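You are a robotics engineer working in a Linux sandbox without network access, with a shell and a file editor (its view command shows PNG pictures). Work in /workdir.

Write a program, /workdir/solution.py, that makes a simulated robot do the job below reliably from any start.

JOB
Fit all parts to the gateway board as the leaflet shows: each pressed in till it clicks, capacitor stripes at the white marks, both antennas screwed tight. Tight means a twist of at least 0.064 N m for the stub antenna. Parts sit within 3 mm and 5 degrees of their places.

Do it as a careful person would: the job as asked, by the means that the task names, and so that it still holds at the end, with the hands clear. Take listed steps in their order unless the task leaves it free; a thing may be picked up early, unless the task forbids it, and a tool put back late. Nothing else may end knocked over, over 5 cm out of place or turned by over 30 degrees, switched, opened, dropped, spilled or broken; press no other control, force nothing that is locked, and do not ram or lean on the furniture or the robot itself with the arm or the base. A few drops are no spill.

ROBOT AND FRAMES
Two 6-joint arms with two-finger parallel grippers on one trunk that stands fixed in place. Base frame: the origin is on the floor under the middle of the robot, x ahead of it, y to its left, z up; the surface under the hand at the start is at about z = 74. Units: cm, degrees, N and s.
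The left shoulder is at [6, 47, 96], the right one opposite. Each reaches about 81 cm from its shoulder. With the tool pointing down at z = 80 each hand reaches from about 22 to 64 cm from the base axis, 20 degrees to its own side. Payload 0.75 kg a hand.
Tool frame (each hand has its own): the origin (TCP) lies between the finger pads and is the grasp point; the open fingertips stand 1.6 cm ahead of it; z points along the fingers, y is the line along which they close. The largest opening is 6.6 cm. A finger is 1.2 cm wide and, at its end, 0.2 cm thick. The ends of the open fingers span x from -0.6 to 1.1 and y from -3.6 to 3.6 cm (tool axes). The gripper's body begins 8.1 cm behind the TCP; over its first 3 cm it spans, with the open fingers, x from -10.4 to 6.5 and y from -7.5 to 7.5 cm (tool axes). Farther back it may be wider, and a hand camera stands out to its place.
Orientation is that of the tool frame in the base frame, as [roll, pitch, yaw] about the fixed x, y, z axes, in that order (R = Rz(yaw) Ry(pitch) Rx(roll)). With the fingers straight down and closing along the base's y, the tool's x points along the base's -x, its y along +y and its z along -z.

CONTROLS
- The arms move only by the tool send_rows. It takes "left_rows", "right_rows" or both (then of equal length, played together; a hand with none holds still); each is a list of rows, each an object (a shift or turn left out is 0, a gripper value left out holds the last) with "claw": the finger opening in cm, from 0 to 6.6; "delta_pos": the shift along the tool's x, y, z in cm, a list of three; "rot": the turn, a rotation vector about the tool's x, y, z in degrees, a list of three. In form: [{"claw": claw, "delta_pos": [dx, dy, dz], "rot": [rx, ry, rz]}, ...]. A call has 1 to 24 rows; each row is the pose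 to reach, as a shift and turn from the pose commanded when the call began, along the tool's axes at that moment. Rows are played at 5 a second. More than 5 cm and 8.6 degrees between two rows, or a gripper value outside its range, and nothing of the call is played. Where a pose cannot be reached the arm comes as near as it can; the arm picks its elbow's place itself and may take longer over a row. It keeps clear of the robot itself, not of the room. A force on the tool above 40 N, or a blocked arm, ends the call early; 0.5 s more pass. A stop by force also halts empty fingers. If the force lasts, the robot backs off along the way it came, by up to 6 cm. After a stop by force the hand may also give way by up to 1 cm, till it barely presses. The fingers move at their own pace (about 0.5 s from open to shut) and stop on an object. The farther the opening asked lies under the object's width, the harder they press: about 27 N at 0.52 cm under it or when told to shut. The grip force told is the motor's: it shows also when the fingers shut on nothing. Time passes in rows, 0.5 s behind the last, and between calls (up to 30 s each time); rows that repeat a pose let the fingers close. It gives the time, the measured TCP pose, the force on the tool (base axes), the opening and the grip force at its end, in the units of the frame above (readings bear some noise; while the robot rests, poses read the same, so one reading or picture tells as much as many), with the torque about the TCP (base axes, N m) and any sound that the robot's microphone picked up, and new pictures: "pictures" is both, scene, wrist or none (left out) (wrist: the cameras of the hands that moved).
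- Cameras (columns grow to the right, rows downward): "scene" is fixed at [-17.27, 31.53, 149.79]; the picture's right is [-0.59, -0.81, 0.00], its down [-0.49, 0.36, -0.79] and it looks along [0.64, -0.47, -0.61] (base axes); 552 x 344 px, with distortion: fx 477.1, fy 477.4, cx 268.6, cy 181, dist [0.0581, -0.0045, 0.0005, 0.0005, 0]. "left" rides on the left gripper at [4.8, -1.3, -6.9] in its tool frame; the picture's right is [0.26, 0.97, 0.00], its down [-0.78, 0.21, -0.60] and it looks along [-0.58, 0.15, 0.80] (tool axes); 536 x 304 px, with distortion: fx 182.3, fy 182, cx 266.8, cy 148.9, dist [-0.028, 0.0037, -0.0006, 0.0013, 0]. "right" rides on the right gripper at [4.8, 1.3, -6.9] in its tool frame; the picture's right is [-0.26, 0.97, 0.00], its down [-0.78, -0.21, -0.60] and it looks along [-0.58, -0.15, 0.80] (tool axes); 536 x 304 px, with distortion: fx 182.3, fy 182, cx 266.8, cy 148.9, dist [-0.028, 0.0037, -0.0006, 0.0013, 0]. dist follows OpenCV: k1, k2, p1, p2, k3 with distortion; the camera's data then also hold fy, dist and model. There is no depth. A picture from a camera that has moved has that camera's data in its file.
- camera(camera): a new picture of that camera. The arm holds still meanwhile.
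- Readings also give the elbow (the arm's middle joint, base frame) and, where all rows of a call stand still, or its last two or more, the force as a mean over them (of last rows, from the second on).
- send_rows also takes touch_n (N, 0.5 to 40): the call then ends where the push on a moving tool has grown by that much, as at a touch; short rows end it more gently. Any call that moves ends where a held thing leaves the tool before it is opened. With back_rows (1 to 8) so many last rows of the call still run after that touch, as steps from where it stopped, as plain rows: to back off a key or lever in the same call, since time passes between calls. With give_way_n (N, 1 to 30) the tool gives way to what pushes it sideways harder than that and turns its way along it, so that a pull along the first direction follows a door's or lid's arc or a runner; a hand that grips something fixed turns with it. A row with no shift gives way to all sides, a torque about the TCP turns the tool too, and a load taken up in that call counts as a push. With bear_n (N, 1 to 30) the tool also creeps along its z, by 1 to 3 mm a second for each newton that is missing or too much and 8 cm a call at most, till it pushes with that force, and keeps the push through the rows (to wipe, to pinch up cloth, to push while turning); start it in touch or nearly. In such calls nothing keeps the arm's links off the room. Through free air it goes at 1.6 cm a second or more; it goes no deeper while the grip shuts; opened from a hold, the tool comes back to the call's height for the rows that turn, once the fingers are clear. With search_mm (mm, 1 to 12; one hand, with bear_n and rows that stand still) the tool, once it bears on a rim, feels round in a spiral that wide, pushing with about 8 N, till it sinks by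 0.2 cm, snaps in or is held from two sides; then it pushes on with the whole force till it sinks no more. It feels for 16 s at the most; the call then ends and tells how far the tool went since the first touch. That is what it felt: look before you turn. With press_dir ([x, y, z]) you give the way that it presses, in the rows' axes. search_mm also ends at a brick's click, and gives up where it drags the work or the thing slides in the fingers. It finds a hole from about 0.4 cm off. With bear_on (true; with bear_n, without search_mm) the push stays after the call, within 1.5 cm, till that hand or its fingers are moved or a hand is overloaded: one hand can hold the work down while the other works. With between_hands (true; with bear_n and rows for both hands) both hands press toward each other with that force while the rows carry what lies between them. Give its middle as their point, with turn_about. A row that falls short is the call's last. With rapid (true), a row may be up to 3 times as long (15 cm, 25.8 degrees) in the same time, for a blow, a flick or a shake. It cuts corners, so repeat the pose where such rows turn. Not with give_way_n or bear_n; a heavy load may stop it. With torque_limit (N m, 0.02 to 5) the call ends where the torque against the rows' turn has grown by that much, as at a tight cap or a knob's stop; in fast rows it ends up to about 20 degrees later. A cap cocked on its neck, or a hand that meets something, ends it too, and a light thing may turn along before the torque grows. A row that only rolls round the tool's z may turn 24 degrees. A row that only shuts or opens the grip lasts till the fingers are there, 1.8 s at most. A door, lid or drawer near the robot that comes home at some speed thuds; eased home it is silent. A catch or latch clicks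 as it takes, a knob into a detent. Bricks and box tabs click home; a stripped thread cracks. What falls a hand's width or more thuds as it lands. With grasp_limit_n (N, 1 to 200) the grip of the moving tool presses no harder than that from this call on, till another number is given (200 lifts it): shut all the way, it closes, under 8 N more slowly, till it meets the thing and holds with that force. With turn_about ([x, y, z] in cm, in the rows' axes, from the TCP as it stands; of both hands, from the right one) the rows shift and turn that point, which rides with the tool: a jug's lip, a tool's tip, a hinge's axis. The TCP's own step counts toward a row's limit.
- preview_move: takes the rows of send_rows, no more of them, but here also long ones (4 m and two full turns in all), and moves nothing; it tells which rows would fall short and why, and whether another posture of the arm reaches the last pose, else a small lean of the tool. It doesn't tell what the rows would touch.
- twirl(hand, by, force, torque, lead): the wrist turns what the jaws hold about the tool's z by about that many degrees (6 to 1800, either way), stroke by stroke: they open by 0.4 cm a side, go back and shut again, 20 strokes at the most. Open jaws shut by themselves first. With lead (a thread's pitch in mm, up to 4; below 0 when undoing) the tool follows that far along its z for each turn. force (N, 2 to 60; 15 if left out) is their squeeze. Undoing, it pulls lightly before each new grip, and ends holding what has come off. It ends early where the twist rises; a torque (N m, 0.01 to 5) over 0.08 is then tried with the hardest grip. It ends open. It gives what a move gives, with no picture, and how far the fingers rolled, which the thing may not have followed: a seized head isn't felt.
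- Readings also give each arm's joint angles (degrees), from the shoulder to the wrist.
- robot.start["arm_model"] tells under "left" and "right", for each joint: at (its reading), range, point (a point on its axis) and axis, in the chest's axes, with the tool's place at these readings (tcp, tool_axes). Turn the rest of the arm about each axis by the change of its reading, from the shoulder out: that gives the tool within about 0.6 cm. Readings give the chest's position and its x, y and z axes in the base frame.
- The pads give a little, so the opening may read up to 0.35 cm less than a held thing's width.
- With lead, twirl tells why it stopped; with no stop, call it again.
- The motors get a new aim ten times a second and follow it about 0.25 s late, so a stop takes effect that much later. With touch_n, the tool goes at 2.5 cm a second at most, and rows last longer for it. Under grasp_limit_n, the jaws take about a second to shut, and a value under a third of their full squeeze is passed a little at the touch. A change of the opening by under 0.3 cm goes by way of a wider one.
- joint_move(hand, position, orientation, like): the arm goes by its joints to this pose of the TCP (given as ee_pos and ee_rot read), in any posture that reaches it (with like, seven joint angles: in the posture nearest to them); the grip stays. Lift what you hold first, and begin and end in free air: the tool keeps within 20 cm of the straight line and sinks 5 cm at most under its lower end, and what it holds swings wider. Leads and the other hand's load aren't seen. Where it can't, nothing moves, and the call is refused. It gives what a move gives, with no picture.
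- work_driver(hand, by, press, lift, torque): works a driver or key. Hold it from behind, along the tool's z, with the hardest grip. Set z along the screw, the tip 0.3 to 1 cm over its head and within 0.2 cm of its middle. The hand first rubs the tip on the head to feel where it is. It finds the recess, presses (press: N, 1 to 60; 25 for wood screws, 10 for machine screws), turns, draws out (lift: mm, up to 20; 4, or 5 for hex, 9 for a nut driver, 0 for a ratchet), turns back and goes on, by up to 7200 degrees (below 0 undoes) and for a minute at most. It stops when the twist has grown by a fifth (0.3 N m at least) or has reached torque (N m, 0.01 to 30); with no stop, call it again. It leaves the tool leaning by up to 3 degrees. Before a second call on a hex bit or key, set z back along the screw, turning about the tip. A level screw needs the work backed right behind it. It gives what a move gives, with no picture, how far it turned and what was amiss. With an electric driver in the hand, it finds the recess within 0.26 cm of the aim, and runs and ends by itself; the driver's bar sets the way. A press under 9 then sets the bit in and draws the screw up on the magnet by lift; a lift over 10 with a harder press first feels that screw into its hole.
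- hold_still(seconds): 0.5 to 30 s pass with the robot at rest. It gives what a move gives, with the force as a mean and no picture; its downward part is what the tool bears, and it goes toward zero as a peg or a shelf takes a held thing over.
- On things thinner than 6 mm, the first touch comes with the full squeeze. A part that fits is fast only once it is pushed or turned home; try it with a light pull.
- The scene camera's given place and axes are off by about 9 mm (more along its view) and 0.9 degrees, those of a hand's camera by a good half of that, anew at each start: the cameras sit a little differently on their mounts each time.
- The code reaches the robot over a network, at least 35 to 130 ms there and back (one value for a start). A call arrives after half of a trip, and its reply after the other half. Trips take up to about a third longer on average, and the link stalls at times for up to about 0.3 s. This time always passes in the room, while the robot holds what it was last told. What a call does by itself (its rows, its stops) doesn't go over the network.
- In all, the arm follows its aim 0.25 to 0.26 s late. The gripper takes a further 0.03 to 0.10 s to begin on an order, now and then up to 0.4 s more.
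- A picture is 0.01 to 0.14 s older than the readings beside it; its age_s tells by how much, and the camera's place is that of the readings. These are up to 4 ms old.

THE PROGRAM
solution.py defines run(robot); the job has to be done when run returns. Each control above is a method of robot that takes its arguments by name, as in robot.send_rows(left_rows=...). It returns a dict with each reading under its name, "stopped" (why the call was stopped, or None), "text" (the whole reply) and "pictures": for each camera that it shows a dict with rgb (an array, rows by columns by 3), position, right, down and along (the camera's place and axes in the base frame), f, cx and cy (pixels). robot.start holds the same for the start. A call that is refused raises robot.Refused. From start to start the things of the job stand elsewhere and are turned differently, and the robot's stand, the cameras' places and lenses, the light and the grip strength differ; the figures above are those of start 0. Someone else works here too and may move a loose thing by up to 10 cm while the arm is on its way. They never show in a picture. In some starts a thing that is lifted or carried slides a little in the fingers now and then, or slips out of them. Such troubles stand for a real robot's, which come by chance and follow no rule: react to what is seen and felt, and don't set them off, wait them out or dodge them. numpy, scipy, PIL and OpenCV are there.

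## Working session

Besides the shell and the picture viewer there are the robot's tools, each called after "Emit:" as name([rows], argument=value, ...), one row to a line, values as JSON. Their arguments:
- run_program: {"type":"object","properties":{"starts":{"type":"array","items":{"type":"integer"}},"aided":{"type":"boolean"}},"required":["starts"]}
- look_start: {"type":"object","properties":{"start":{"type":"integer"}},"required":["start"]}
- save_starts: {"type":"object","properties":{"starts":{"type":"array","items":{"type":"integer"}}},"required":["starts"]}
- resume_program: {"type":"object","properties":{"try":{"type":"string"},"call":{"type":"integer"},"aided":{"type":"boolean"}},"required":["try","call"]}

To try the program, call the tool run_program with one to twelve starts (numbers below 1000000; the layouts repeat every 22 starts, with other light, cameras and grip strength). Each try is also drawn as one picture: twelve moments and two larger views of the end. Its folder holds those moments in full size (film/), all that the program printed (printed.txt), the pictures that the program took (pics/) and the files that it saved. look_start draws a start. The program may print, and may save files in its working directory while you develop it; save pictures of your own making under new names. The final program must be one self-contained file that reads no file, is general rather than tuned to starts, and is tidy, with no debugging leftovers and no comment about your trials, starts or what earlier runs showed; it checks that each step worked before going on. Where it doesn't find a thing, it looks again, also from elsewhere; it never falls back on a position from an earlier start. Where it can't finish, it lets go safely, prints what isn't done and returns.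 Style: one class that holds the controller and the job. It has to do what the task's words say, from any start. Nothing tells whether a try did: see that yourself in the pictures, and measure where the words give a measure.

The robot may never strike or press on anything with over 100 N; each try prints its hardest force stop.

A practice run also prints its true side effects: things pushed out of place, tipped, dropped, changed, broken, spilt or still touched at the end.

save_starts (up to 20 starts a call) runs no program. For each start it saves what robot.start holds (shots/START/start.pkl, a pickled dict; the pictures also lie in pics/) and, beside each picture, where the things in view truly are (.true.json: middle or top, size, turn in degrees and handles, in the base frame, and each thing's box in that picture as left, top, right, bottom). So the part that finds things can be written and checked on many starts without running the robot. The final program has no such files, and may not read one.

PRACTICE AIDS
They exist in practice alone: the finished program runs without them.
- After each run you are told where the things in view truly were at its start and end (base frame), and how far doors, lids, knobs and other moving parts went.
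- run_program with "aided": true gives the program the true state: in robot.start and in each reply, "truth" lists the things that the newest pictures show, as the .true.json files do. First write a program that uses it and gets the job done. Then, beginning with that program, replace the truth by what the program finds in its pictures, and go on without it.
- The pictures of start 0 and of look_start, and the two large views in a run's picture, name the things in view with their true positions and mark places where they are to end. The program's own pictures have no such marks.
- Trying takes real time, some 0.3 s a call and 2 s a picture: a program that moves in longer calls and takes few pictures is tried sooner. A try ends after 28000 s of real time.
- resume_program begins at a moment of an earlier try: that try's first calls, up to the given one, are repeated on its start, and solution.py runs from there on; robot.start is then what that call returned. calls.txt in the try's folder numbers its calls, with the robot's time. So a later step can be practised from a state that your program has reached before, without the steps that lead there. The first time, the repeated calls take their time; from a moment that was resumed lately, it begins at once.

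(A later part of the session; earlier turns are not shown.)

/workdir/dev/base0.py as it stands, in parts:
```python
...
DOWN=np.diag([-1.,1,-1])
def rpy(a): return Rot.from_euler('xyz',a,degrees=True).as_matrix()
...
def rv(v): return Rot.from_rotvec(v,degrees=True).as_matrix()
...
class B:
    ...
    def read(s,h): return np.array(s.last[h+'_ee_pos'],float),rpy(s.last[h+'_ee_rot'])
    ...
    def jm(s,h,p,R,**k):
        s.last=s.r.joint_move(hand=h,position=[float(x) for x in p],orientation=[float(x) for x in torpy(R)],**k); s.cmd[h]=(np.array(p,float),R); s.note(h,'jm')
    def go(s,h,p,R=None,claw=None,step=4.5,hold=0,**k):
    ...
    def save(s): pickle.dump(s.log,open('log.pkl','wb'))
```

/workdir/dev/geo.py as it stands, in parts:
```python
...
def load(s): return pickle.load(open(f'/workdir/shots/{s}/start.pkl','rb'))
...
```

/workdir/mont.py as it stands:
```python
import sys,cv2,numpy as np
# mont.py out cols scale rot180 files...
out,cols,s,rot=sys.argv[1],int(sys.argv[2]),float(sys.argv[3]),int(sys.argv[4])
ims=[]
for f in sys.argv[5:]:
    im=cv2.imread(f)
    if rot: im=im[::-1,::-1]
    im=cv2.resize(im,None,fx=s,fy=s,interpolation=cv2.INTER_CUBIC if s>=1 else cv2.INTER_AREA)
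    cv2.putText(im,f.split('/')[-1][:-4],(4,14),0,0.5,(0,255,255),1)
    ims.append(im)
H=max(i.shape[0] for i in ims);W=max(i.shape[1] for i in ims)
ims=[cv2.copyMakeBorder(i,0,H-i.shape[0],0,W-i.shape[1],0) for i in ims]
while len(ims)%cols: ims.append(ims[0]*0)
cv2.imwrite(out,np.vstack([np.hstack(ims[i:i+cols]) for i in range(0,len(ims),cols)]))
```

View /workdir/v/a.png

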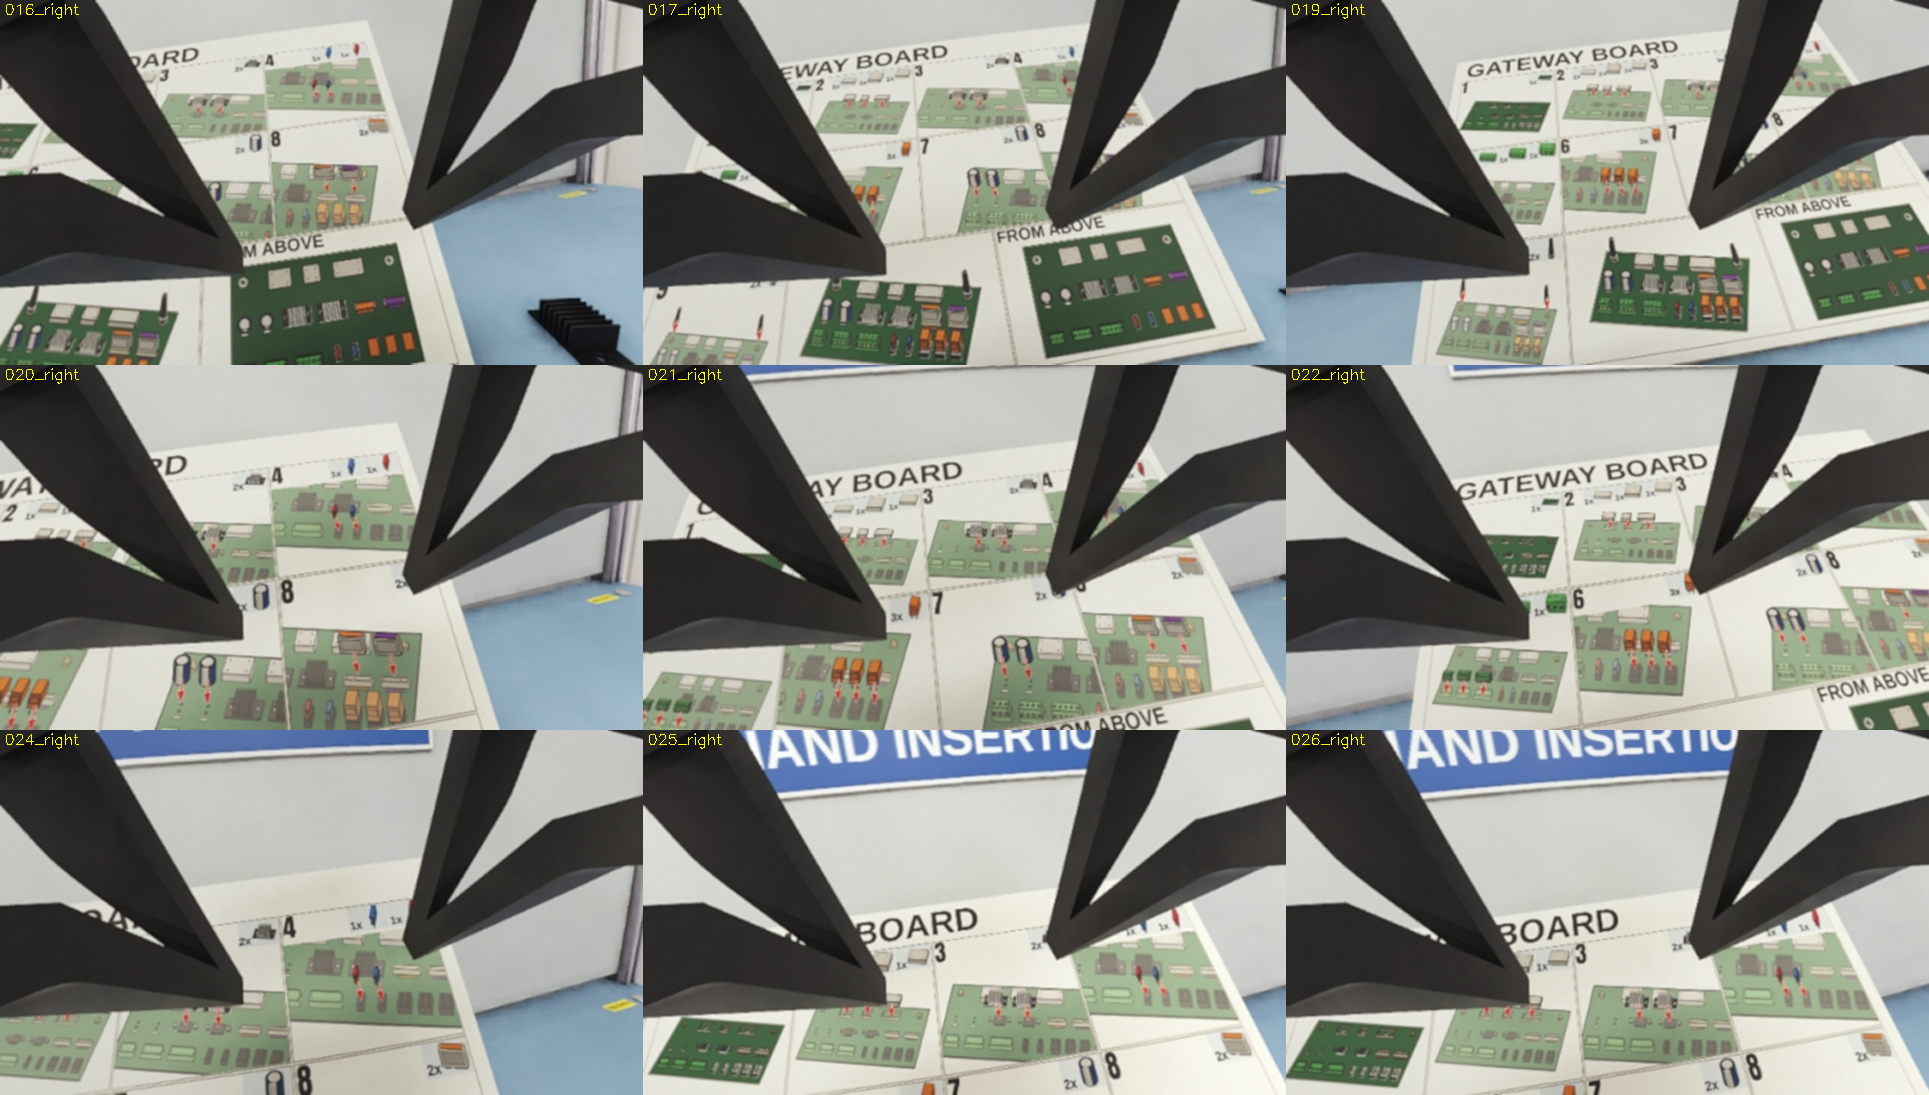

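View /workdir/v/b.png

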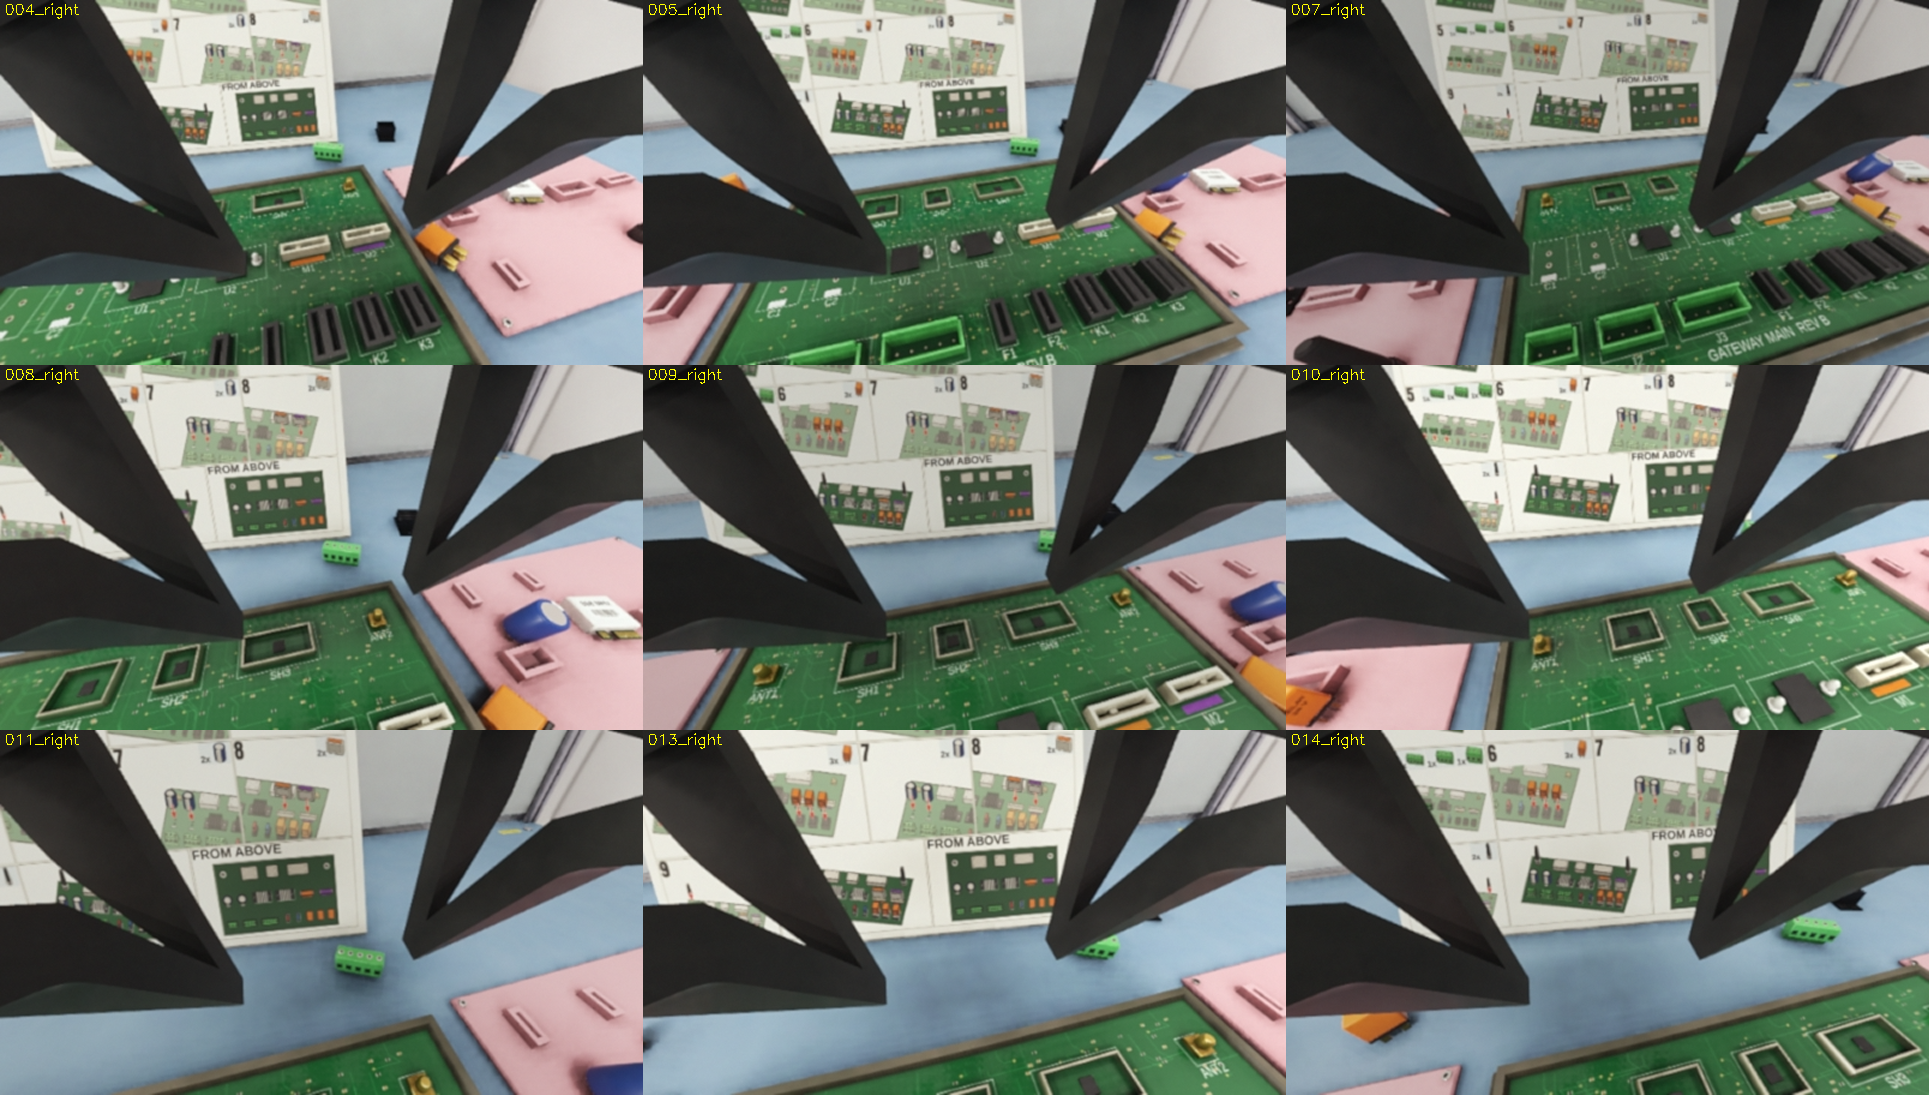

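```bash
cd /workdir/dev; cat >> base0.py <<'E'
L1,L2,L3=30.587,30.0,19.975
SH={'left':np.array([6,47,96.]),'right':np.array([6,-47,96.])}
def Rx(a): return rv([a,0,0])
def Ry(a): return rv([0,a,0])
def Rz(a): return rv([0,0,a])
TOOL=np.array([[0,0,1.],[0,1,0],[-1,0,0]])
def fk(h,q):
    A=Rz(q[0]); U=A@Ry(q[1]); F=U@Ry(q[2]); W=F@Rx(q[3])@Ry(q[4])@Rx(q[5])
    return SH[h]+U[:,0]*L1+F[:,0]*L2+W[:,0]*L3, W@TOOL
def ik(h,p,R):
    w=np.array(p)-L3*R[:,2]-SH[h]; d=np.linalg.norm(w)
    c=(d*d-L1*L1-L2*L2)/(2*L1*L2)
    if c>1: return None
    q2=np.arccos(c); q1=-np.arctan2(w[2],np.hypot(w[0],w[1]))-np.arctan2(L2*np.sin(q2),L1+L2*c); q0=np.arctan2(w[1],w[0])
    q=np.degrees([q0,q1,q2]); M=(Rz(q[0])@Ry(q[1]+q[2])).T@R@TOOL.T
    return np.r_[q,Rot.from_matrix(M).as_euler('XYX',degrees=True)]
E
cat > e2.py <<'E'
import time
def run(robot):
    b=B(robot); t0=time.time()
    b.jm('left',[30,35,100],DOWN)
    b.jm('right',[45,-30,95],DOWN)
    # friction: joint-space staircases
    rec=[]
    for p0,R0 in (([48,-30,88],DOWN),([56,-12,88],Ry(-25)@DOWN)):
        b.go('right',p0,R0)
        q0=ik('right',p0,R0)
        for u in [0,.25,.5,.75,1,1.25,1.5,2,1.75,1.5,1.25,1,.75,.5,.25,0,-.25,-.5,-1,-1.5,-2,-1.5,-1,-.5,0,.5,1]:
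            q=q0+u*np.array([1,1,-1,1,1,1.]); p,R=fk('right',q); b.go('right',p,R)
            rec.append((q,ik('right',*b.read('right')),b.last['right_joint angles'],b.last['right_wrist_force']))
    print('time',time.time()-t0)
    pickle.dump(rec,open('fric.pkl','wb'))
    FAR=Rz(180)@DOWN
    b.jm('right',[48,-30,92],Ry(-20)@FAR)
    for x in (43,49,55):
        for y in (-39,-33,-27,-21)[::1 if x!=49 else -1]:
            b.go('right',[x,y,83],Ry(-25)@FAR,pictures='wrist')
    b.go('right',[48,-30,92],Ry(-25)@FAR,pictures='wrist')
    b.go('right',[46,-30,100],Ry(-25)@FAR,pictures='wrist')
    b.jm('right',[48,-30,92],DOWN)
    for x in (43,49,55):
        for y in (-41,-34,-27,-20)[::1 if x!=49 else -1]:
            b.go('right',[x,y,82],DOWN,pictures='wrist')
    for yaw in (90,-90):
        b.jm('right',[48,-30,92],Rz(yaw)@DOWN)
        for x,y in ((43,-39),(43,-30),(43,-21),(53,-21),(53,-30),(53,-39)):
            b.go('right',[x,y,82.5],pictures='wrist')
    print('time',time.time()-t0)
    b.save()
E
cat base0.py e2.py > ../solution.py; python3 - <<'E'
exec(open('base0.py').read())
import geo
d=geo.load(0)
for h in('left','right'):
    p,R=np.array(d[h+'_ee_pos']),rpy(d[h+'_ee_rot']); q=ik(h,p,R); print(q,d[h+'_joint angles'],fk(h,q)[0]-p)
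E
```

```text
[-53.2  -55.38  63.82   0.02  82.92 -52.99] [53.2, 23.4, 0.0, 75.0, 0.0, 82.9, 52.9] [ 0.  0. -0.]
[ 50.43 -70.52  72.67   0.1   88.98  50.12] [50.4, 8.3, 0.0, 83.8, 0.1, 89.1, 50.1] [ 0.  0. -0.]
```

Emit:
run_program(starts=[1,6,8])

```text
start 1: the program ran to its end; ended at 104 s after 100 calls; force stops 0; side effects: none; picture: runs/003_start1/film.png
truly, at the start (base frame, cm): medium shield can middle [49.6, 20.3, 74.6], turned -151.0 degrees; small shield can middle [44.0, -75.7, 75.0], turned 128.0 degrees; long shield can middle [60.8, 3.9, 74.9], turned 37.0 degrees; heat sink middle [67.7, -52.5, 75.0], turned -16.0 degrees; heat sink middle [49.5, 3.3, 75.5], turned -75.0 degrees; blade fuse middle [30.9, -31.5, 74.2], turned 113.0 degrees; blade fuse middle [35.8, -38.5, 74.2], turned -142.0 degrees; three-way terminal plug middle [33.3, -64.0, 75.2], turned -55.0 degrees; four-way terminal plug middle [55.7, 18.9, 75.2], turned -78.0 degrees; five-way terminal plug middle [63.0, -42.1, 75.2], turned -118.0 degrees; plug-in relay middle [53.7, -3.9, 76.2], turned 158.0 degrees; plug-in relay middle [46.7, -47.5, 75.2], turned 90.0 degrees; plug-in relay middle [62.1, -6.4, 75.7], turned -148.0 degrees; capacitor middle [51.3, -52.6, 76.2], turned 26.0 degrees; capacitor middle [30.6, -51.6, 75.1], turned 127.0 degrees; radio card middle [50.7, -59.5, 75.1], turned -103.0 degrees
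truly, at the end (base frame, cm): medium shield can middle [49.6, 20.3, 74.6], turned -151.0 degrees; small shield can middle [44.0, -75.7, 75.0], turned 128.0 degrees; long shield can middle [60.8, 3.9, 74.9], turned 37.0 degrees; heat sink middle [67.7, -52.5, 75.0], turned -16.0 degrees; heat sink middle [49.5, 3.3, 75.5], turned -75.0 degrees; blade fuse middle [30.9, -31.5, 74.2], turned 113.0 degrees; blade fuse middle [35.8, -38.5, 74.2], turned -142.0 degrees; three-way terminal plug middle [33.3, -64.0, 75.2], turned -55.0 degrees; four-way terminal plug middle [55.7, 18.9, 75.2], turned -78.0 degrees; five-way terminal plug middle [63.0, -42.1, 75.2], turned -118.0 degrees; plug-in relay middle [53.7, -3.9, 76.2], turned 158.0 degrees; plug-in relay middle [46.7, -47.5, 75.2], turned 90.0 degrees; plug-in relay middle [62.1, -6.4, 75.7], turned -148.0 degrees; capacitor middle [51.3, -52.6, 76.2], turned 26.0 degrees; capacitor middle [30.6, -51.6, 75.1], turned 127.0 degrees; radio card middle [50.7, -59.5, 75.1], turned -103.0 degrees
0.8, -6.8, 1.9] w 6.6 0.0 
go t 78.5 right p [ 48.58 -27.11  80.35] e [-0.42 -0.11 -1.65] er [-0.89  1.9  -0.39] F [11.4, 4.9, -4.5] w 6.6 0.1 
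go t 79.6 right p [ 48.67 -34.13  80.55] e [-0.33 -0.13 -1.45] er [-0.59  2.   -0.39] F [11.3, 4.2, -4.1] w 6.6 0.0 
go t 80.6 right p [ 48.61 -41.07  80.57] e [-0.39 -0.07 -1.43] er [-0.29  1.9  -0.39] F [12.1, 1.7, -4.9] w 6.6 0.1 
go t 81.6 right p [ 54.22 -40.78  81.06] e [-0.78  0.22 -0.94] er [-0.3  1.5 -0.1] F [-12.3, -1.0, 1.4] w 6.6 0.0 
go t 82.6 right p [ 54.31 -34.02  81.09] e [-0.69 -0.02 -0.91] er [-0.41  1.5   0.51] F [-13.1, -2.6, 1.7] w 6.6 0.0 
go t 83.7 right p [ 54.28 -27.26  81.  ] e [-0.72 -0.26 -1.  ] er [-0.61  1.5   0.51] F [-13.9, -5.7, 1.8] w 6.6 0.0 
go t 84.7 right p [ 54.39 -20.32  80.77] e [-0.61 -0.32 -1.23] er [-0.71  1.5   0.51] F [-16.0, -8.9, 2.2] w 6.6 0.0 
jm t 86.8 right p [ 47.83 -29.94  90.53] e [-0.17  0.06 -1.47] er [-0.6   1.9  -0.11] F [12.0, 6.4, -0.7] w 6.6 0.1 
go t 88.2 right p [ 42.71 -38.91  81.67] e [-0.29  0.09 -0.83] er [-0.3  1.4 -0.3] F [9.0, 1.9, -3.3] w 6.6 0.0 
go t 89.2 right p [ 42.39 -30.46  81.97] e [-0.61 -0.46 -0.53] er [-0.5  1.1  0.3] F [-8.9, -4.9, 2.0] w 6.6 0.1 
go t 90.2 right p [ 42.33 -21.72  81.94] e [-0.67 -0.72 -0.56] er [-0.7   1.    0.29] F [-8.4, -6.4, 1.0] w 6.6 0.1 
go t 91.6 right p [ 52.3  -21.23  81.53] e [-0.7  -0.23 -0.97] er [-0.8   1.2  -0.31] F [-13.3, -6.5, 1.2] w 6.6 0.1 
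go t 92.6 right p [ 52.51 -29.96  81.06] e [-0.49  0.04 -1.44] er [-0.79  1.9  -0.61] F [13.2, 4.7, -3.6] w 6.6 0.2 
go t 93.6 right p [ 52.79 -39.01  80.77] e [-0.21 -0.01 -1.73] er [-0.39  1.9  -0.61] F [13.4, 3.1, -4.2] w 6.6 0.1 
jm t 96.9 right p [ 47.87 -30.28  90.57] e [-0.13 -0.28 -1.43] er [-0.7   1.7   0.09] F [7.5, 2.4, -2.6] w 6.6 0.2 
go t 98.3 right p [ 42.66 -38.82  81.73] e [-0.34  0.18 -0.77] er [-0.3  1.4 -0.2] F [6.7, 2.6, -3.4] w 6.6 0.0 
go t 99.4 right p [ 42.63 -30.31  81.72] e [-0.37 -0.31 -0.78] er [-0.5  1.1  0.3] F [-8.3, -3.7, 1.6] w 6.6 0.1 
go t 100.4 right p [ 42.53 -21.27  81.84] e [-0.47 -0.27 -0.66] er [-0.7   1.1   0.29] F [-9.3, -5.7, 1.8] w 6.6 0.0 
go t 101.6 right p [ 52.38 -21.24  81.65] e [-0.62 -0.24 -0.85] er [-0.7   1.3  -0.31] F [-13.9, -6.8, 0.7] w 6.6 0.1 
go t 102.7 right p [ 52.51 -30.44  80.83] e [-0.49 -0.44 -1.67] er [-0.69  2.   -0.71] F [13.0, 5.0, -3.7] w 6.6 0.0 
go t 103.7 right p [ 52.26 -39.22  80.9 ] e [-0.74 -0.22 -1.6 ] er [-0.39  2.   -0.61] F [12.3, 1.7, -4.0] w 6.6 0.0 
time 132.68690609931946

start 6: the program ran to its end; ended at 103 s after 100 calls; force stops 0; side effects: none; picture: runs/003_start6/film.png
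truly, at the start (base frame, cm): medium shield can middle [47.3, -1.1, 75.1], turned 84.0 degrees; small shield can middle [64.7, -34.9, 74.6], turned -103.0 degrees; long shield can middle [62.6, -27.0, 74.6], turned 171.0 degrees; heat sink middle [51.5, -58.6, 75.5], turned -20.0 degrees; heat sink middle [31.6, 5.0, 75.0], turned -167.0 degrees; blade fuse middle [62.1, -42.4, 74.2], turned 3.0 degrees; blade fuse middle [52.6, -12.3, 74.5], turned 90.0 degrees; three-way terminal plug middle [46.1, -56.9, 75.7], turned 15.0 degrees; four-way terminal plug middle [61.9, -11.8, 75.2], turned -142.0 degrees; five-way terminal plug middle [40.6, -69.6, 75.7], turned -145.0 degrees; plug-in relay middle [45.0, 4.9, 76.2], turned 30.0 degrees; plug-in relay middle [26.6, -48.2, 75.7], turned -86.0 degrees; plug-in relay middle [34.6, -2.3, 75.7], turned 160.0 degrees; capacitor middle [68.9, -54.3, 75.1], turned 104.0 degrees; capacitor middle [61.0, -47.5, 75.1], turned 13.0 degrees; radio card middle [29.9, -36.5, 74.6], turned 16.0 degrees
truly, at the end (base frame, cm): medium shield can middle [47.3, -1.1, 75.1], turned 84.0 degrees; small shield can middle [64.7, -34.9, 74.6], turned -103.0 degrees; long shield can middle [62.6, -27.0, 74.6], turned 171.0 degrees; heat sink middle [51.5, -58.6, 75.5], turned -20.0 degrees; heat sink middle [31.6, 5.0, 75.0], turned -167.0 degrees; blade fuse middle [62.1, -42.4, 74.2], turned 3.0 degrees; blade fuse middle [52.6, -12.3, 74.5], turned 90.0 degrees; three-way terminal plug middle [46.1, -56.9, 75.7], turned 15.0 degrees; four-way terminal plug middle [61.9, -11.8, 75.2], turned -142.0 degrees; five-way terminal plug middle [40.6, -69.6, 75.7], turned -145.0 degrees; plug-in relay middle [45.0, 4.9, 76.2], turned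 30.0 degrees; plug-in relay middle [34.6, -2.3, 75.7], turned 160.0 degrees; capacitor middle [68.9, -54.3, 75.1], turned 104.0 degrees; radio card middle [29.9, -36.5, 74.6], turned 16.0 degrees; radio card middle [52.8, -9.1, 75.1], turned 7.0 degrees; stub antenna middle [43.5, -8.7, 77.4], turned -90.0 degrees
[-10.4, -5.5, 1.3] w 6.6 0.0 
go t 77.6 right p [ 48.54 -27.14  80.5 ] e [-0.46 -0.14 -1.5 ] er [-0.79  1.9  -0.29] F [11.0, 4.6, -4.5] w 6.6 0.1 
go t 78.6 right p [ 48.51 -33.87  80.49] e [-0.49  0.13 -1.51] er [-0.49  1.9  -0.29] F [10.4, 3.0, -3.9] w 6.6 0.1 
go t 79.7 right p [ 48.59 -40.82  80.67] e [-0.41  0.18 -1.33] er [-0.2  1.9 -0.2] F [10.1, 2.1, -4.4] w 6.6 0.0 
go t 80.7 right p [ 54.24 -40.7   80.98] e [-0.76  0.3  -1.02] er [-0.1  1.4  0.1] F [-10.8, 0.1, 1.2] w 6.6 0.1 
go t 81.7 right p [ 54.43 -34.28  81.24] e [-0.57 -0.28 -0.76] er [-0.3  1.4  0.4] F [-13.9, -4.2, 1.7] w 6.6 0.0 
go t 82.8 right p [ 54.42 -27.14  81.21] e [-0.58 -0.14 -0.79] er [-0.5   1.4   0.41] F [-12.7, -5.9, 1.7] w 6.6 0.1 
go t 83.8 right p [ 54.29 -20.16  81.21] e [-0.71 -0.16 -0.79] er [-0.7   1.4   0.41] F [-14.2, -7.6, 1.1] w 6.6 0.0 
jm t 85.8 right p [ 47.79 -29.81  90.55] e [-0.21  0.19 -1.45] er [-0.7   1.7   0.09] F [11.2, 5.4, -1.6] w 6.6 0.0 
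go t 87.2 right p [ 42.54 -39.09  81.58] e [-0.46 -0.09 -0.92] er [-0.3  1.6 -0.1] F [8.1, 2.7, -4.3] w 6.6 0.0 
go t 88.3 right p [ 42.28 -30.42  82.  ] e [-0.72 -0.42 -0.5 ] er [-0.5  1.1  0.2] F [-8.2, -4.7, 1.7] w 6.6 0.1 
go t 89.3 right p [ 42.4  -21.42  81.99] e [-0.6  -0.42 -0.51] er [-0.7   1.1   0.29] F [-8.5, -6.1, 0.9] w 6.6 0.0 
go t 90.5 right p [ 52.49 -21.2   81.55] e [-0.51 -0.2  -0.95] er [-0.7   1.3  -0.21] F [-10.6, -6.0, 1.8] w 6.6 0.1 
go t 91.5 right p [ 52.47 -30.26  80.82] e [-0.53 -0.26 -1.68] er [-0.69  2.   -0.51] F [11.8, 4.1, -3.3] w 6.6 0.1 
go t 92.5 right p [ 52.65 -39.13  81.02] e [-0.35 -0.13 -1.48] er [-0.39  2.   -0.51] F [13.0, 1.5, -2.7] w 6.6 0.0 
jm t 95.8 right p [ 47.89 -30.43  90.44] e [-0.11 -0.43 -1.56] er [-0.6   1.9   0.19] F [9.1, 2.8, -2.4] w 6.6 0.0 
go t 97.2 right p [ 42.68 -38.88  81.74] e [-0.32  0.12 -0.76] er [-0.4   1.6  -0.01] F [7.9, 2.6, -3.5] w 6.6 0.0 
go t 98.2 right p [ 42.25 -30.39  81.86] e [-0.75 -0.39 -0.64] er [-0.6   1.1   0.29] F [-8.2, -2.3, 1.6] w 6.6 0.1 
go t 99.2 right p [ 42.23 -21.56  81.64] e [-0.77 -0.56 -0.86] er [-0.8   1.1   0.39] F [-8.6, -5.7, 0.9] w 6.6 0.0 
go t 100.5 right p [ 52.18 -21.28  81.48] e [-0.82 -0.28 -1.02] er [-0.8   1.3  -0.01] F [-12.3, -6.6, 2.1] w 6.6 0.1 
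go t 101.6 right p [ 52.4  -30.03  80.82] e [-0.6  -0.03 -1.68] er [-0.79  2.   -0.31] F [12.2, 4.7, -4.0] w 6.6 0.1 
go t 102.6 right p [ 52.28 -39.12  80.98] e [-0.72 -0.12 -1.52] er [-0.49  2.1  -0.31] F [12.6, 2.1, -3.4] w 6.6 0.0 
time 134.5584099292755

start 8: the program ran to its end; ended at 98 s after 100 calls; force stops 0; side effects: none; picture: runs/003_start8/film.png
truly, at the start (base frame, cm): medium shield can middle [29.1, -24.8, 74.6], turned -45.0 degrees; small shield can middle [49.5, -57.8, 75.1], turned 164.0 degrees; long shield can middle [30.1, -8.8, 74.6], turned -95.0 degrees; heat sink middle [56.0, -48.2, 75.5], turned -98.0 degrees; heat sink middle [53.3, -7.2, 75.5], turned -149.0 degrees; blade fuse middle [27.0, -43.9, 74.2], turned -7.0 degrees; blade fuse middle [62.7, -31.5, 74.2], turned -125.0 degrees; three-way terminal plug middle [40.5, -69.2, 75.7], turned -20.0 degrees; four-way terminal plug middle [36.1, 9.9, 75.2], turned -158.0 degrees; five-way terminal plug middle [65.0, -46.2, 75.2], turned 98.0 degrees; plug-in relay middle [53.5, 14.7, 76.2], turned 48.0 degrees; plug-in relay middle [69.2, -68.4, 75.7], turned 178.0 degrees; plug-in relay middle [63.9, -15.3, 75.7], turned 67.0 degrees; capacitor middle [65.3, -56.3, 75.1], turned -126.0 degrees; capacitor middle [50.5, -48.9, 76.2], turned -75.0 degrees; radio card middle [64.5, -68.5, 74.6], turned -100.0 degrees
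truly, at the end (base frame, cm): medium shield can middle [29.1, -24.8, 74.6], turned -45.0 degrees; small shield can middle [49.5, -57.8, 75.1], turned 164.0 degrees; long shield can middle [30.1, -8.8, 74.6], turned -95.0 degrees; heat sink middle [56.0, -48.2, 75.5], turned -98.0 degrees; heat sink middle [53.3, -7.2, 75.5], turned -149.0 degrees; blade fuse middle [27.0, -43.9, 74.2], turned -7.0 degrees; blade fuse middle [62.7, -31.5, 74.2], turned -125.0 degrees; three-way terminal plug middle [40.5, -69.2, 75.7], turned -20.0 degrees; four-way terminal plug middle [36.1, 9.9, 75.2], turned -158.0 degrees; five-way terminal plug middle [65.0, -46.2, 75.2], turned 98.0 degrees; plug-in relay middle [53.5, 14.7, 76.2], turned 48.0 degrees; plug-in relay middle [69.2, -68.4, 75.7], turned 178.0 degrees; plug-in relay middle [63.9, -15.3, 75.7], turned 67.0 degrees; capacitor middle [65.3, -56.3, 75.1], turned -126.0 degrees; capacitor middle [50.5, -48.9, 76.2], turned -75.0 degrees; radio card middle [64.5, -68.5, 74.6], turned -100.0 degrees
0.19] F [-9.4, -5.7, 2.6] w 6.6 0.0 
go t 74.6 right p [ 48.57 -27.11  80.43] e [-0.43 -0.11 -1.57] er [-0.79  1.9  -0.39] F [10.9, 5.4, -4.7] w 6.6 0.0 
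go t 75.6 right p [ 48.66 -34.05  80.53] e [-0.34 -0.05 -1.47] er [-0.49  1.9  -0.39] F [10.7, 3.2, -4.2] w 6.6 0.0 
go t 76.5 right p [ 48.55 -40.87  80.73] e [-0.45  0.13 -1.27] er [-0.19  1.9  -0.4 ] F [9.9, 2.6, -3.7] w 6.6 0.1 
go t 77.5 right p [ 54.26 -40.82  81.24] e [-0.74  0.18 -0.76] er [ 0.   1.3 -0. ] F [-9.7, 0.9, 1.8] w 6.6 0.0 
go t 78.5 right p [ 54.41 -34.2   81.21] e [-0.59 -0.2  -0.79] er [-0.31  1.3   0.5 ] F [-11.0, -3.4, 2.1] w 6.6 0.0 
go t 79.4 right p [ 54.41 -27.21  81.07] e [-0.59 -0.21 -0.93] er [-0.51  1.3   0.51] F [-11.7, -4.9, 1.2] w 6.6 0.1 
go t 80.4 right p [ 54.56 -20.38  80.85] e [-0.44 -0.38 -1.15] er [-0.61  1.3   0.51] F [-13.2, -7.1, 1.7] w 6.6 0.1 
jm t 82.4 right p [ 47.73 -29.9   90.58] e [-0.27  0.1  -1.42] er [-0.7   1.6  -0.11] F [11.5, 5.6, -1.1] w 6.6 0.1 
go t 83.7 right p [ 42.63 -38.9   81.65] e [-0.37  0.1  -0.85] er [-0.3  1.5 -0.1] F [9.1, 2.5, -4.6] w 6.6 0.1 
go t 84.7 right p [ 42.34 -30.32  81.85] e [-0.66 -0.32 -0.65] er [-0.4  0.9  0.3] F [-7.5, -4.1, 1.4] w 6.6 0.2 
go t 85.7 right p [ 42.45 -21.39  81.79] e [-0.55 -0.39 -0.71] er [-0.6  0.8  0.3] F [-8.0, -5.3, 0.9] w 6.6 0.1 
go t 86.8 right p [ 52.18 -21.26  81.66] e [-0.82 -0.26 -0.84] er [-0.6   1.1  -0.21] F [-11.0, -5.9, 1.7] w 6.6 0.1 
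go t 87.8 right p [ 52.53 -30.36  80.83] e [-0.47 -0.36 -1.67] er [-0.69  1.9  -0.61] F [12.6, 4.7, -3.1] w 6.6 0.1 
go t 88.7 right p [ 52.47 -39.09  81.  ] e [-0.53 -0.09 -1.5 ] er [-0.29  2.   -0.61] F [10.6, 2.4, -4.0] w 6.6 0.0 
jm t 91.9 right p [ 47.86 -30.34  90.53] e [-0.14 -0.34 -1.47] er [-0.7   1.8   0.09] F [7.6, 2.9, -2.6] w 6.6 0.1 
go t 93.3 right p [ 42.63 -38.91  81.56] e [-0.37  0.09 -0.94] er [-0.3  1.5 -0.1] F [7.4, 2.7, -2.4] w 6.6 0.1 
go t 94.3 right p [ 42.42 -30.4   81.98] e [-0.58 -0.4  -0.52] er [-0.4  1.1  0.4] F [-7.4, -3.7, 2.0] w 6.6 0.0 
go t 95.3 right p [ 42.48 -21.39  81.85] e [-0.52 -0.39 -0.65] er [-0.6   1.1   0.49] F [-7.0, -6.0, 1.3] w 6.6 0.1 
go t 96.5 right p [ 52.42 -21.13  81.45] e [-0.58 -0.13 -1.05] er [-0.6   1.3  -0.11] F [-13.0, -5.8, 1.4] w 6.6 0.1 
go t 97.5 right p [ 52.53 -30.1   80.68] e [-0.47 -0.1  -1.82] er [-0.69  2.1  -0.51] F [11.1, 3.8, -3.4] w 6.6 0.0 
go t 98.4 right p [ 52.49 -38.95  80.88] e [-0.51  0.05 -1.62] er [-0.29  2.2  -0.51] F [12.2, 2.1, -3.4] w 6.6 0.1 
time 137.38100290298462
```

```bash
cd /workdir; ls runs; grep time runs/*/printed.txt
```

```text
002_start1
003_start1
003_start6
003_start8
runs/003_start1/printed.txt:time 48.07188415527344
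runs/003_start1/printed.txt:time 132.68690609931946
runs/003_start6/printed.txt:time 48.64564490318298
runs/003_start6/printed.txt:time 134.5584099292755
runs/003_start8/printed.txt:time 48.436460733413696
runs/003_start8/printed.txt:time 137.38100290298462
```

```bash
cd /workdir/dev; python3 - <<'E'
import pickle,numpy as np
np.set_printoptions(precision=2,suppress=True,linewidth=160,floatmode='fixed',sign=' ')
r=pickle.load(open('../runs/003_start1/fric.pkl','rb'))
for i,(q,m,j,F) in enumerate(r[:40]):
    if i%27==0: q0=q; print(q0)
    print('%5.2f'%(q-q0)[0],m-q0,m-q,F)
E
cd ..; P=runs/003_start1/pics; ls $P | grep png | tr '\n' ' '
```

```text
[ 22.04 -53.68  78.66   0.00  65.02  22.04]
 0.00 [ 0.16  0.43  0.86  0.03  0.10  0.14] [ 0.16  0.43  0.86  0.03  0.10  0.14] [-10.4, -3.4, 0.2]
 0.25 [ 0.15  0.73  0.56  0.01  0.33  0.24] [-0.10  0.48  0.81 -0.24  0.08 -0.01] [-10.2, -5.7, -0.1]
 0.50 [ 0.35  0.81  0.43  0.14  0.66  0.28] [-0.15  0.31  0.93 -0.36  0.16 -0.22] [-11.0, -4.6, 0.7]
 0.75 [ 0.46  1.02  0.37  0.69  0.62  0.56] [-0.29  0.27  1.12 -0.06 -0.13 -0.19] [-9.9, -4.7, 0.6]
 1.00 [ 0.82  1.25  0.24  0.79  0.70  0.68] [-0.18  0.25  1.24 -0.21 -0.30 -0.32] [-9.4, -4.5, 0.2]
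 1.25 [ 1.13  1.47  0.07  1.10  0.76  1.06] [-0.12  0.22  1.32 -0.15 -0.49 -0.19] [-10.9, -6.2, -0.7]
 1.50 [ 1.36  1.83 -0.28  1.22  1.23  1.14] [-0.14  0.33  1.22 -0.28 -0.27 -0.36] [-11.7, -5.2, -0.8]
 2.00 [ 1.75  2.54 -1.00  2.01  1.81  1.62] [-0.25  0.54  1.00  0.01 -0.19 -0.38] [-10.4, -5.6, 0.1]
 1.75 [ 1.73  2.47 -0.91  2.08  1.43  1.57] [-0.02  0.72  0.84  0.33 -0.32 -0.18] [-3.2, -1.4, 1.1]
 1.50 [ 1.70  2.48 -0.96  1.58  1.46  1.54] [ 0.20  0.98  0.54  0.08 -0.04  0.04] [-7.0, -1.9, -0.1]
 1.25 [ 1.33  2.50 -0.96  1.52  1.35  1.39] [ 0.08  1.25  0.29  0.27  0.10  0.14] [-1.4, -0.8, -0.6]
 1.00 [ 1.30  2.48 -0.93  0.89  1.04  1.32] [ 0.30  1.48  0.07 -0.11  0.04  0.32] [6.2, 3.3, -0.7]
 0.75 [ 0.87  2.50 -0.98  0.88  1.08  1.09] [ 0.12  1.75 -0.23  0.13  0.33  0.34] [5.7, 3.5, -1.6]
 0.50 [ 0.74  2.48 -0.77  0.72  0.63  0.52] [ 0.24  1.98 -0.27  0.22  0.13  0.02] [9.9, 5.3, -2.3]
 0.25 [ 0.34  2.29 -0.62  0.57  0.60  0.39] [ 0.09  2.04 -0.37  0.32  0.35  0.14] [12.5, 5.8, -2.2]
 0.00 [ 0.15  1.75  0.19  0.41 -0.25  0.17] [ 0.15  1.75  0.19  0.41 -0.25  0.17] [11.3, 6.0, -2.3]
-0.25 [ 0.00  1.68  0.29 -0.20 -0.28 -0.12] [ 0.25  1.93  0.04  0.05 -0.03  0.13] [7.2, 4.1, -3.4]
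-0.50 [-0.30  1.45  0.29 -0.39 -0.20 -0.23] [ 0.20  1.95 -0.21  0.11  0.30  0.27] [12.3, 5.2, -2.1]
-1.00 [-0.93  0.95  0.98 -0.60 -1.09 -1.17] [ 0.07  1.95 -0.02  0.40 -0.09 -0.17] [12.2, 5.1, -2.6]
-1.50 [-1.37  0.25  1.54 -1.50 -1.40 -1.09] [ 0.13  1.75  0.04 -0.00  0.10  0.41] [11.4, 3.6, -2.2]
-2.00 [-1.96 -0.44  2.32 -1.68 -2.20 -1.99] [ 0.04  1.56  0.32  0.32 -0.20  0.01] [12.0, 4.7, -2.6]
-1.50 [-1.82 -0.45  2.30 -1.51 -1.46 -1.94] [-0.32  1.05  0.80 -0.01  0.04 -0.44] [-5.7, -2.3, -1.3]
-1.00 [-1.39 -0.42  2.19 -1.01 -1.33 -1.44] [-0.39  0.58  1.19 -0.01 -0.33 -0.44] [-7.8, -4.9, -0.1]
-0.50 [-0.65 -0.13  1.62 -0.63 -0.74 -0.77] [-0.15  0.37  1.12 -0.13 -0.24 -0.27] [-10.8, -5.5, 0.1]
 0.00 [-0.39  0.56  0.73 -0.15  0.27 -0.34] [-0.39  0.56  0.73 -0.15  0.27 -0.34] [-10.7, -4.8, -0.5]
 0.50 [ 0.06  0.93  0.50  0.44  0.35 -0.03] [-0.44  0.43  1.00 -0.06 -0.15 -0.53] [-10.4, -6.2, 0.2]
 1.00 [ 0.70  1.47 -0.12  0.71  1.20  0.78] [-0.30  0.47  0.88 -0.29  0.20 -0.22] [-11.7, -6.1, -0.4]
[ 40.10 -34.48  48.39 -18.75  57.88  47.58]
 0.00 [-0.40  0.95  0.65  0.43  0.15 -0.72] [-0.40  0.95  0.65  0.43  0.15 -0.72] [-11.8, -11.2, 1.6]
 0.25 [-0.23  1.03  0.70  0.29  0.13 -0.27] [-0.48  0.78  0.95  0.04 -0.12 -0.52] [-12.6, -11.3, 0.0]
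 0.50 [ 0.03  1.32  0.17  0.47  0.68 -0.30] [-0.47  0.82  0.67 -0.03  0.18 -0.80] [-10.0, -8.3, 1.6]
 0.75 [ 0.31  1.27  0.31  0.85  0.54  0.06] [-0.44  0.52  1.06  0.10 -0.21 -0.69] [-6.6, -6.1, 1.6]
 1.00 [ 0.69  1.60  0.13  0.94  0.89  0.77] [-0.31  0.60  1.13 -0.06 -0.11 -0.23] [-13.5, -12.6, 0.4]
 1.25 [ 0.99  1.77 -0.03  1.06  1.22  0.89] [-0.26  0.52  1.22 -0.19 -0.03 -0.36] [-13.0, -11.4, 0.7]
 1.50 [ 1.13  1.84 -0.07  1.54  1.19  0.96] [-0.37  0.34  1.43  0.04 -0.31 -0.54] [-10.9, -11.6, 0.7]
 2.00 [ 1.66  2.37 -0.74  2.21  1.92  1.54] [-0.34  0.37  1.26  0.21 -0.08 -0.46] [-10.2, -9.2, 0.6]
 1.75 [ 1.70  2.40 -0.89  2.13  1.98  1.58] [-0.05  0.65  0.86  0.38  0.23 -0.17] [-13.4, -11.7, 0.0]
 1.50 [ 1.67  2.35 -0.87  1.57  1.94  1.56] [ 0.17  0.85  0.63  0.07  0.44  0.06] [-11.4, -10.8, 0.4]
 1.25 [ 1.55  2.39 -0.90  1.26  1.33  1.51] [ 0.30  1.14  0.35  0.01  0.08  0.26] [2.0, 2.7, 1.0]
 1.00 [ 1.34  2.36 -0.85  1.16  1.40  1.38] [ 0.34  1.36  0.15  0.16  0.40  0.38] [-2.5, -1.9, 0.0]
 0.75 [ 1.00  2.42 -0.97  1.05  1.42  1.01] [ 0.25  1.67 -0.22  0.30  0.67  0.26] [5.8, 5.3, 0.4]
000_left.png 000_right.png 000_scene.png 069_right.png 070_right.png 071_right.png 072_right.png 073_right.png 075_right.png 076_right.png 077_right.png 078_right.png 079_right.png 081_right.png 082_right.png 083_right.png 084_right.png 087_right.png 088_right.png 089_right.png 090_right.png 091_right.png 093_right.png 094_right.png 095_right.png 096_right.png 097_right.png 099_right.png 100_right.png 102_right.png 104_right.png 105_right.png 106_right.png 107_right.png 108_right.png 111_right.png 112_right.png 114_right.png 115_right.png 116_right.png 117_right.png 
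```

```bash
cd /workdir; P=runs/003_start8/pics; python3 mont.py v/a.png 2 1.8 0 $P/0{70,72,75,79,84,87}_right.png
```

```text
(no output)
```

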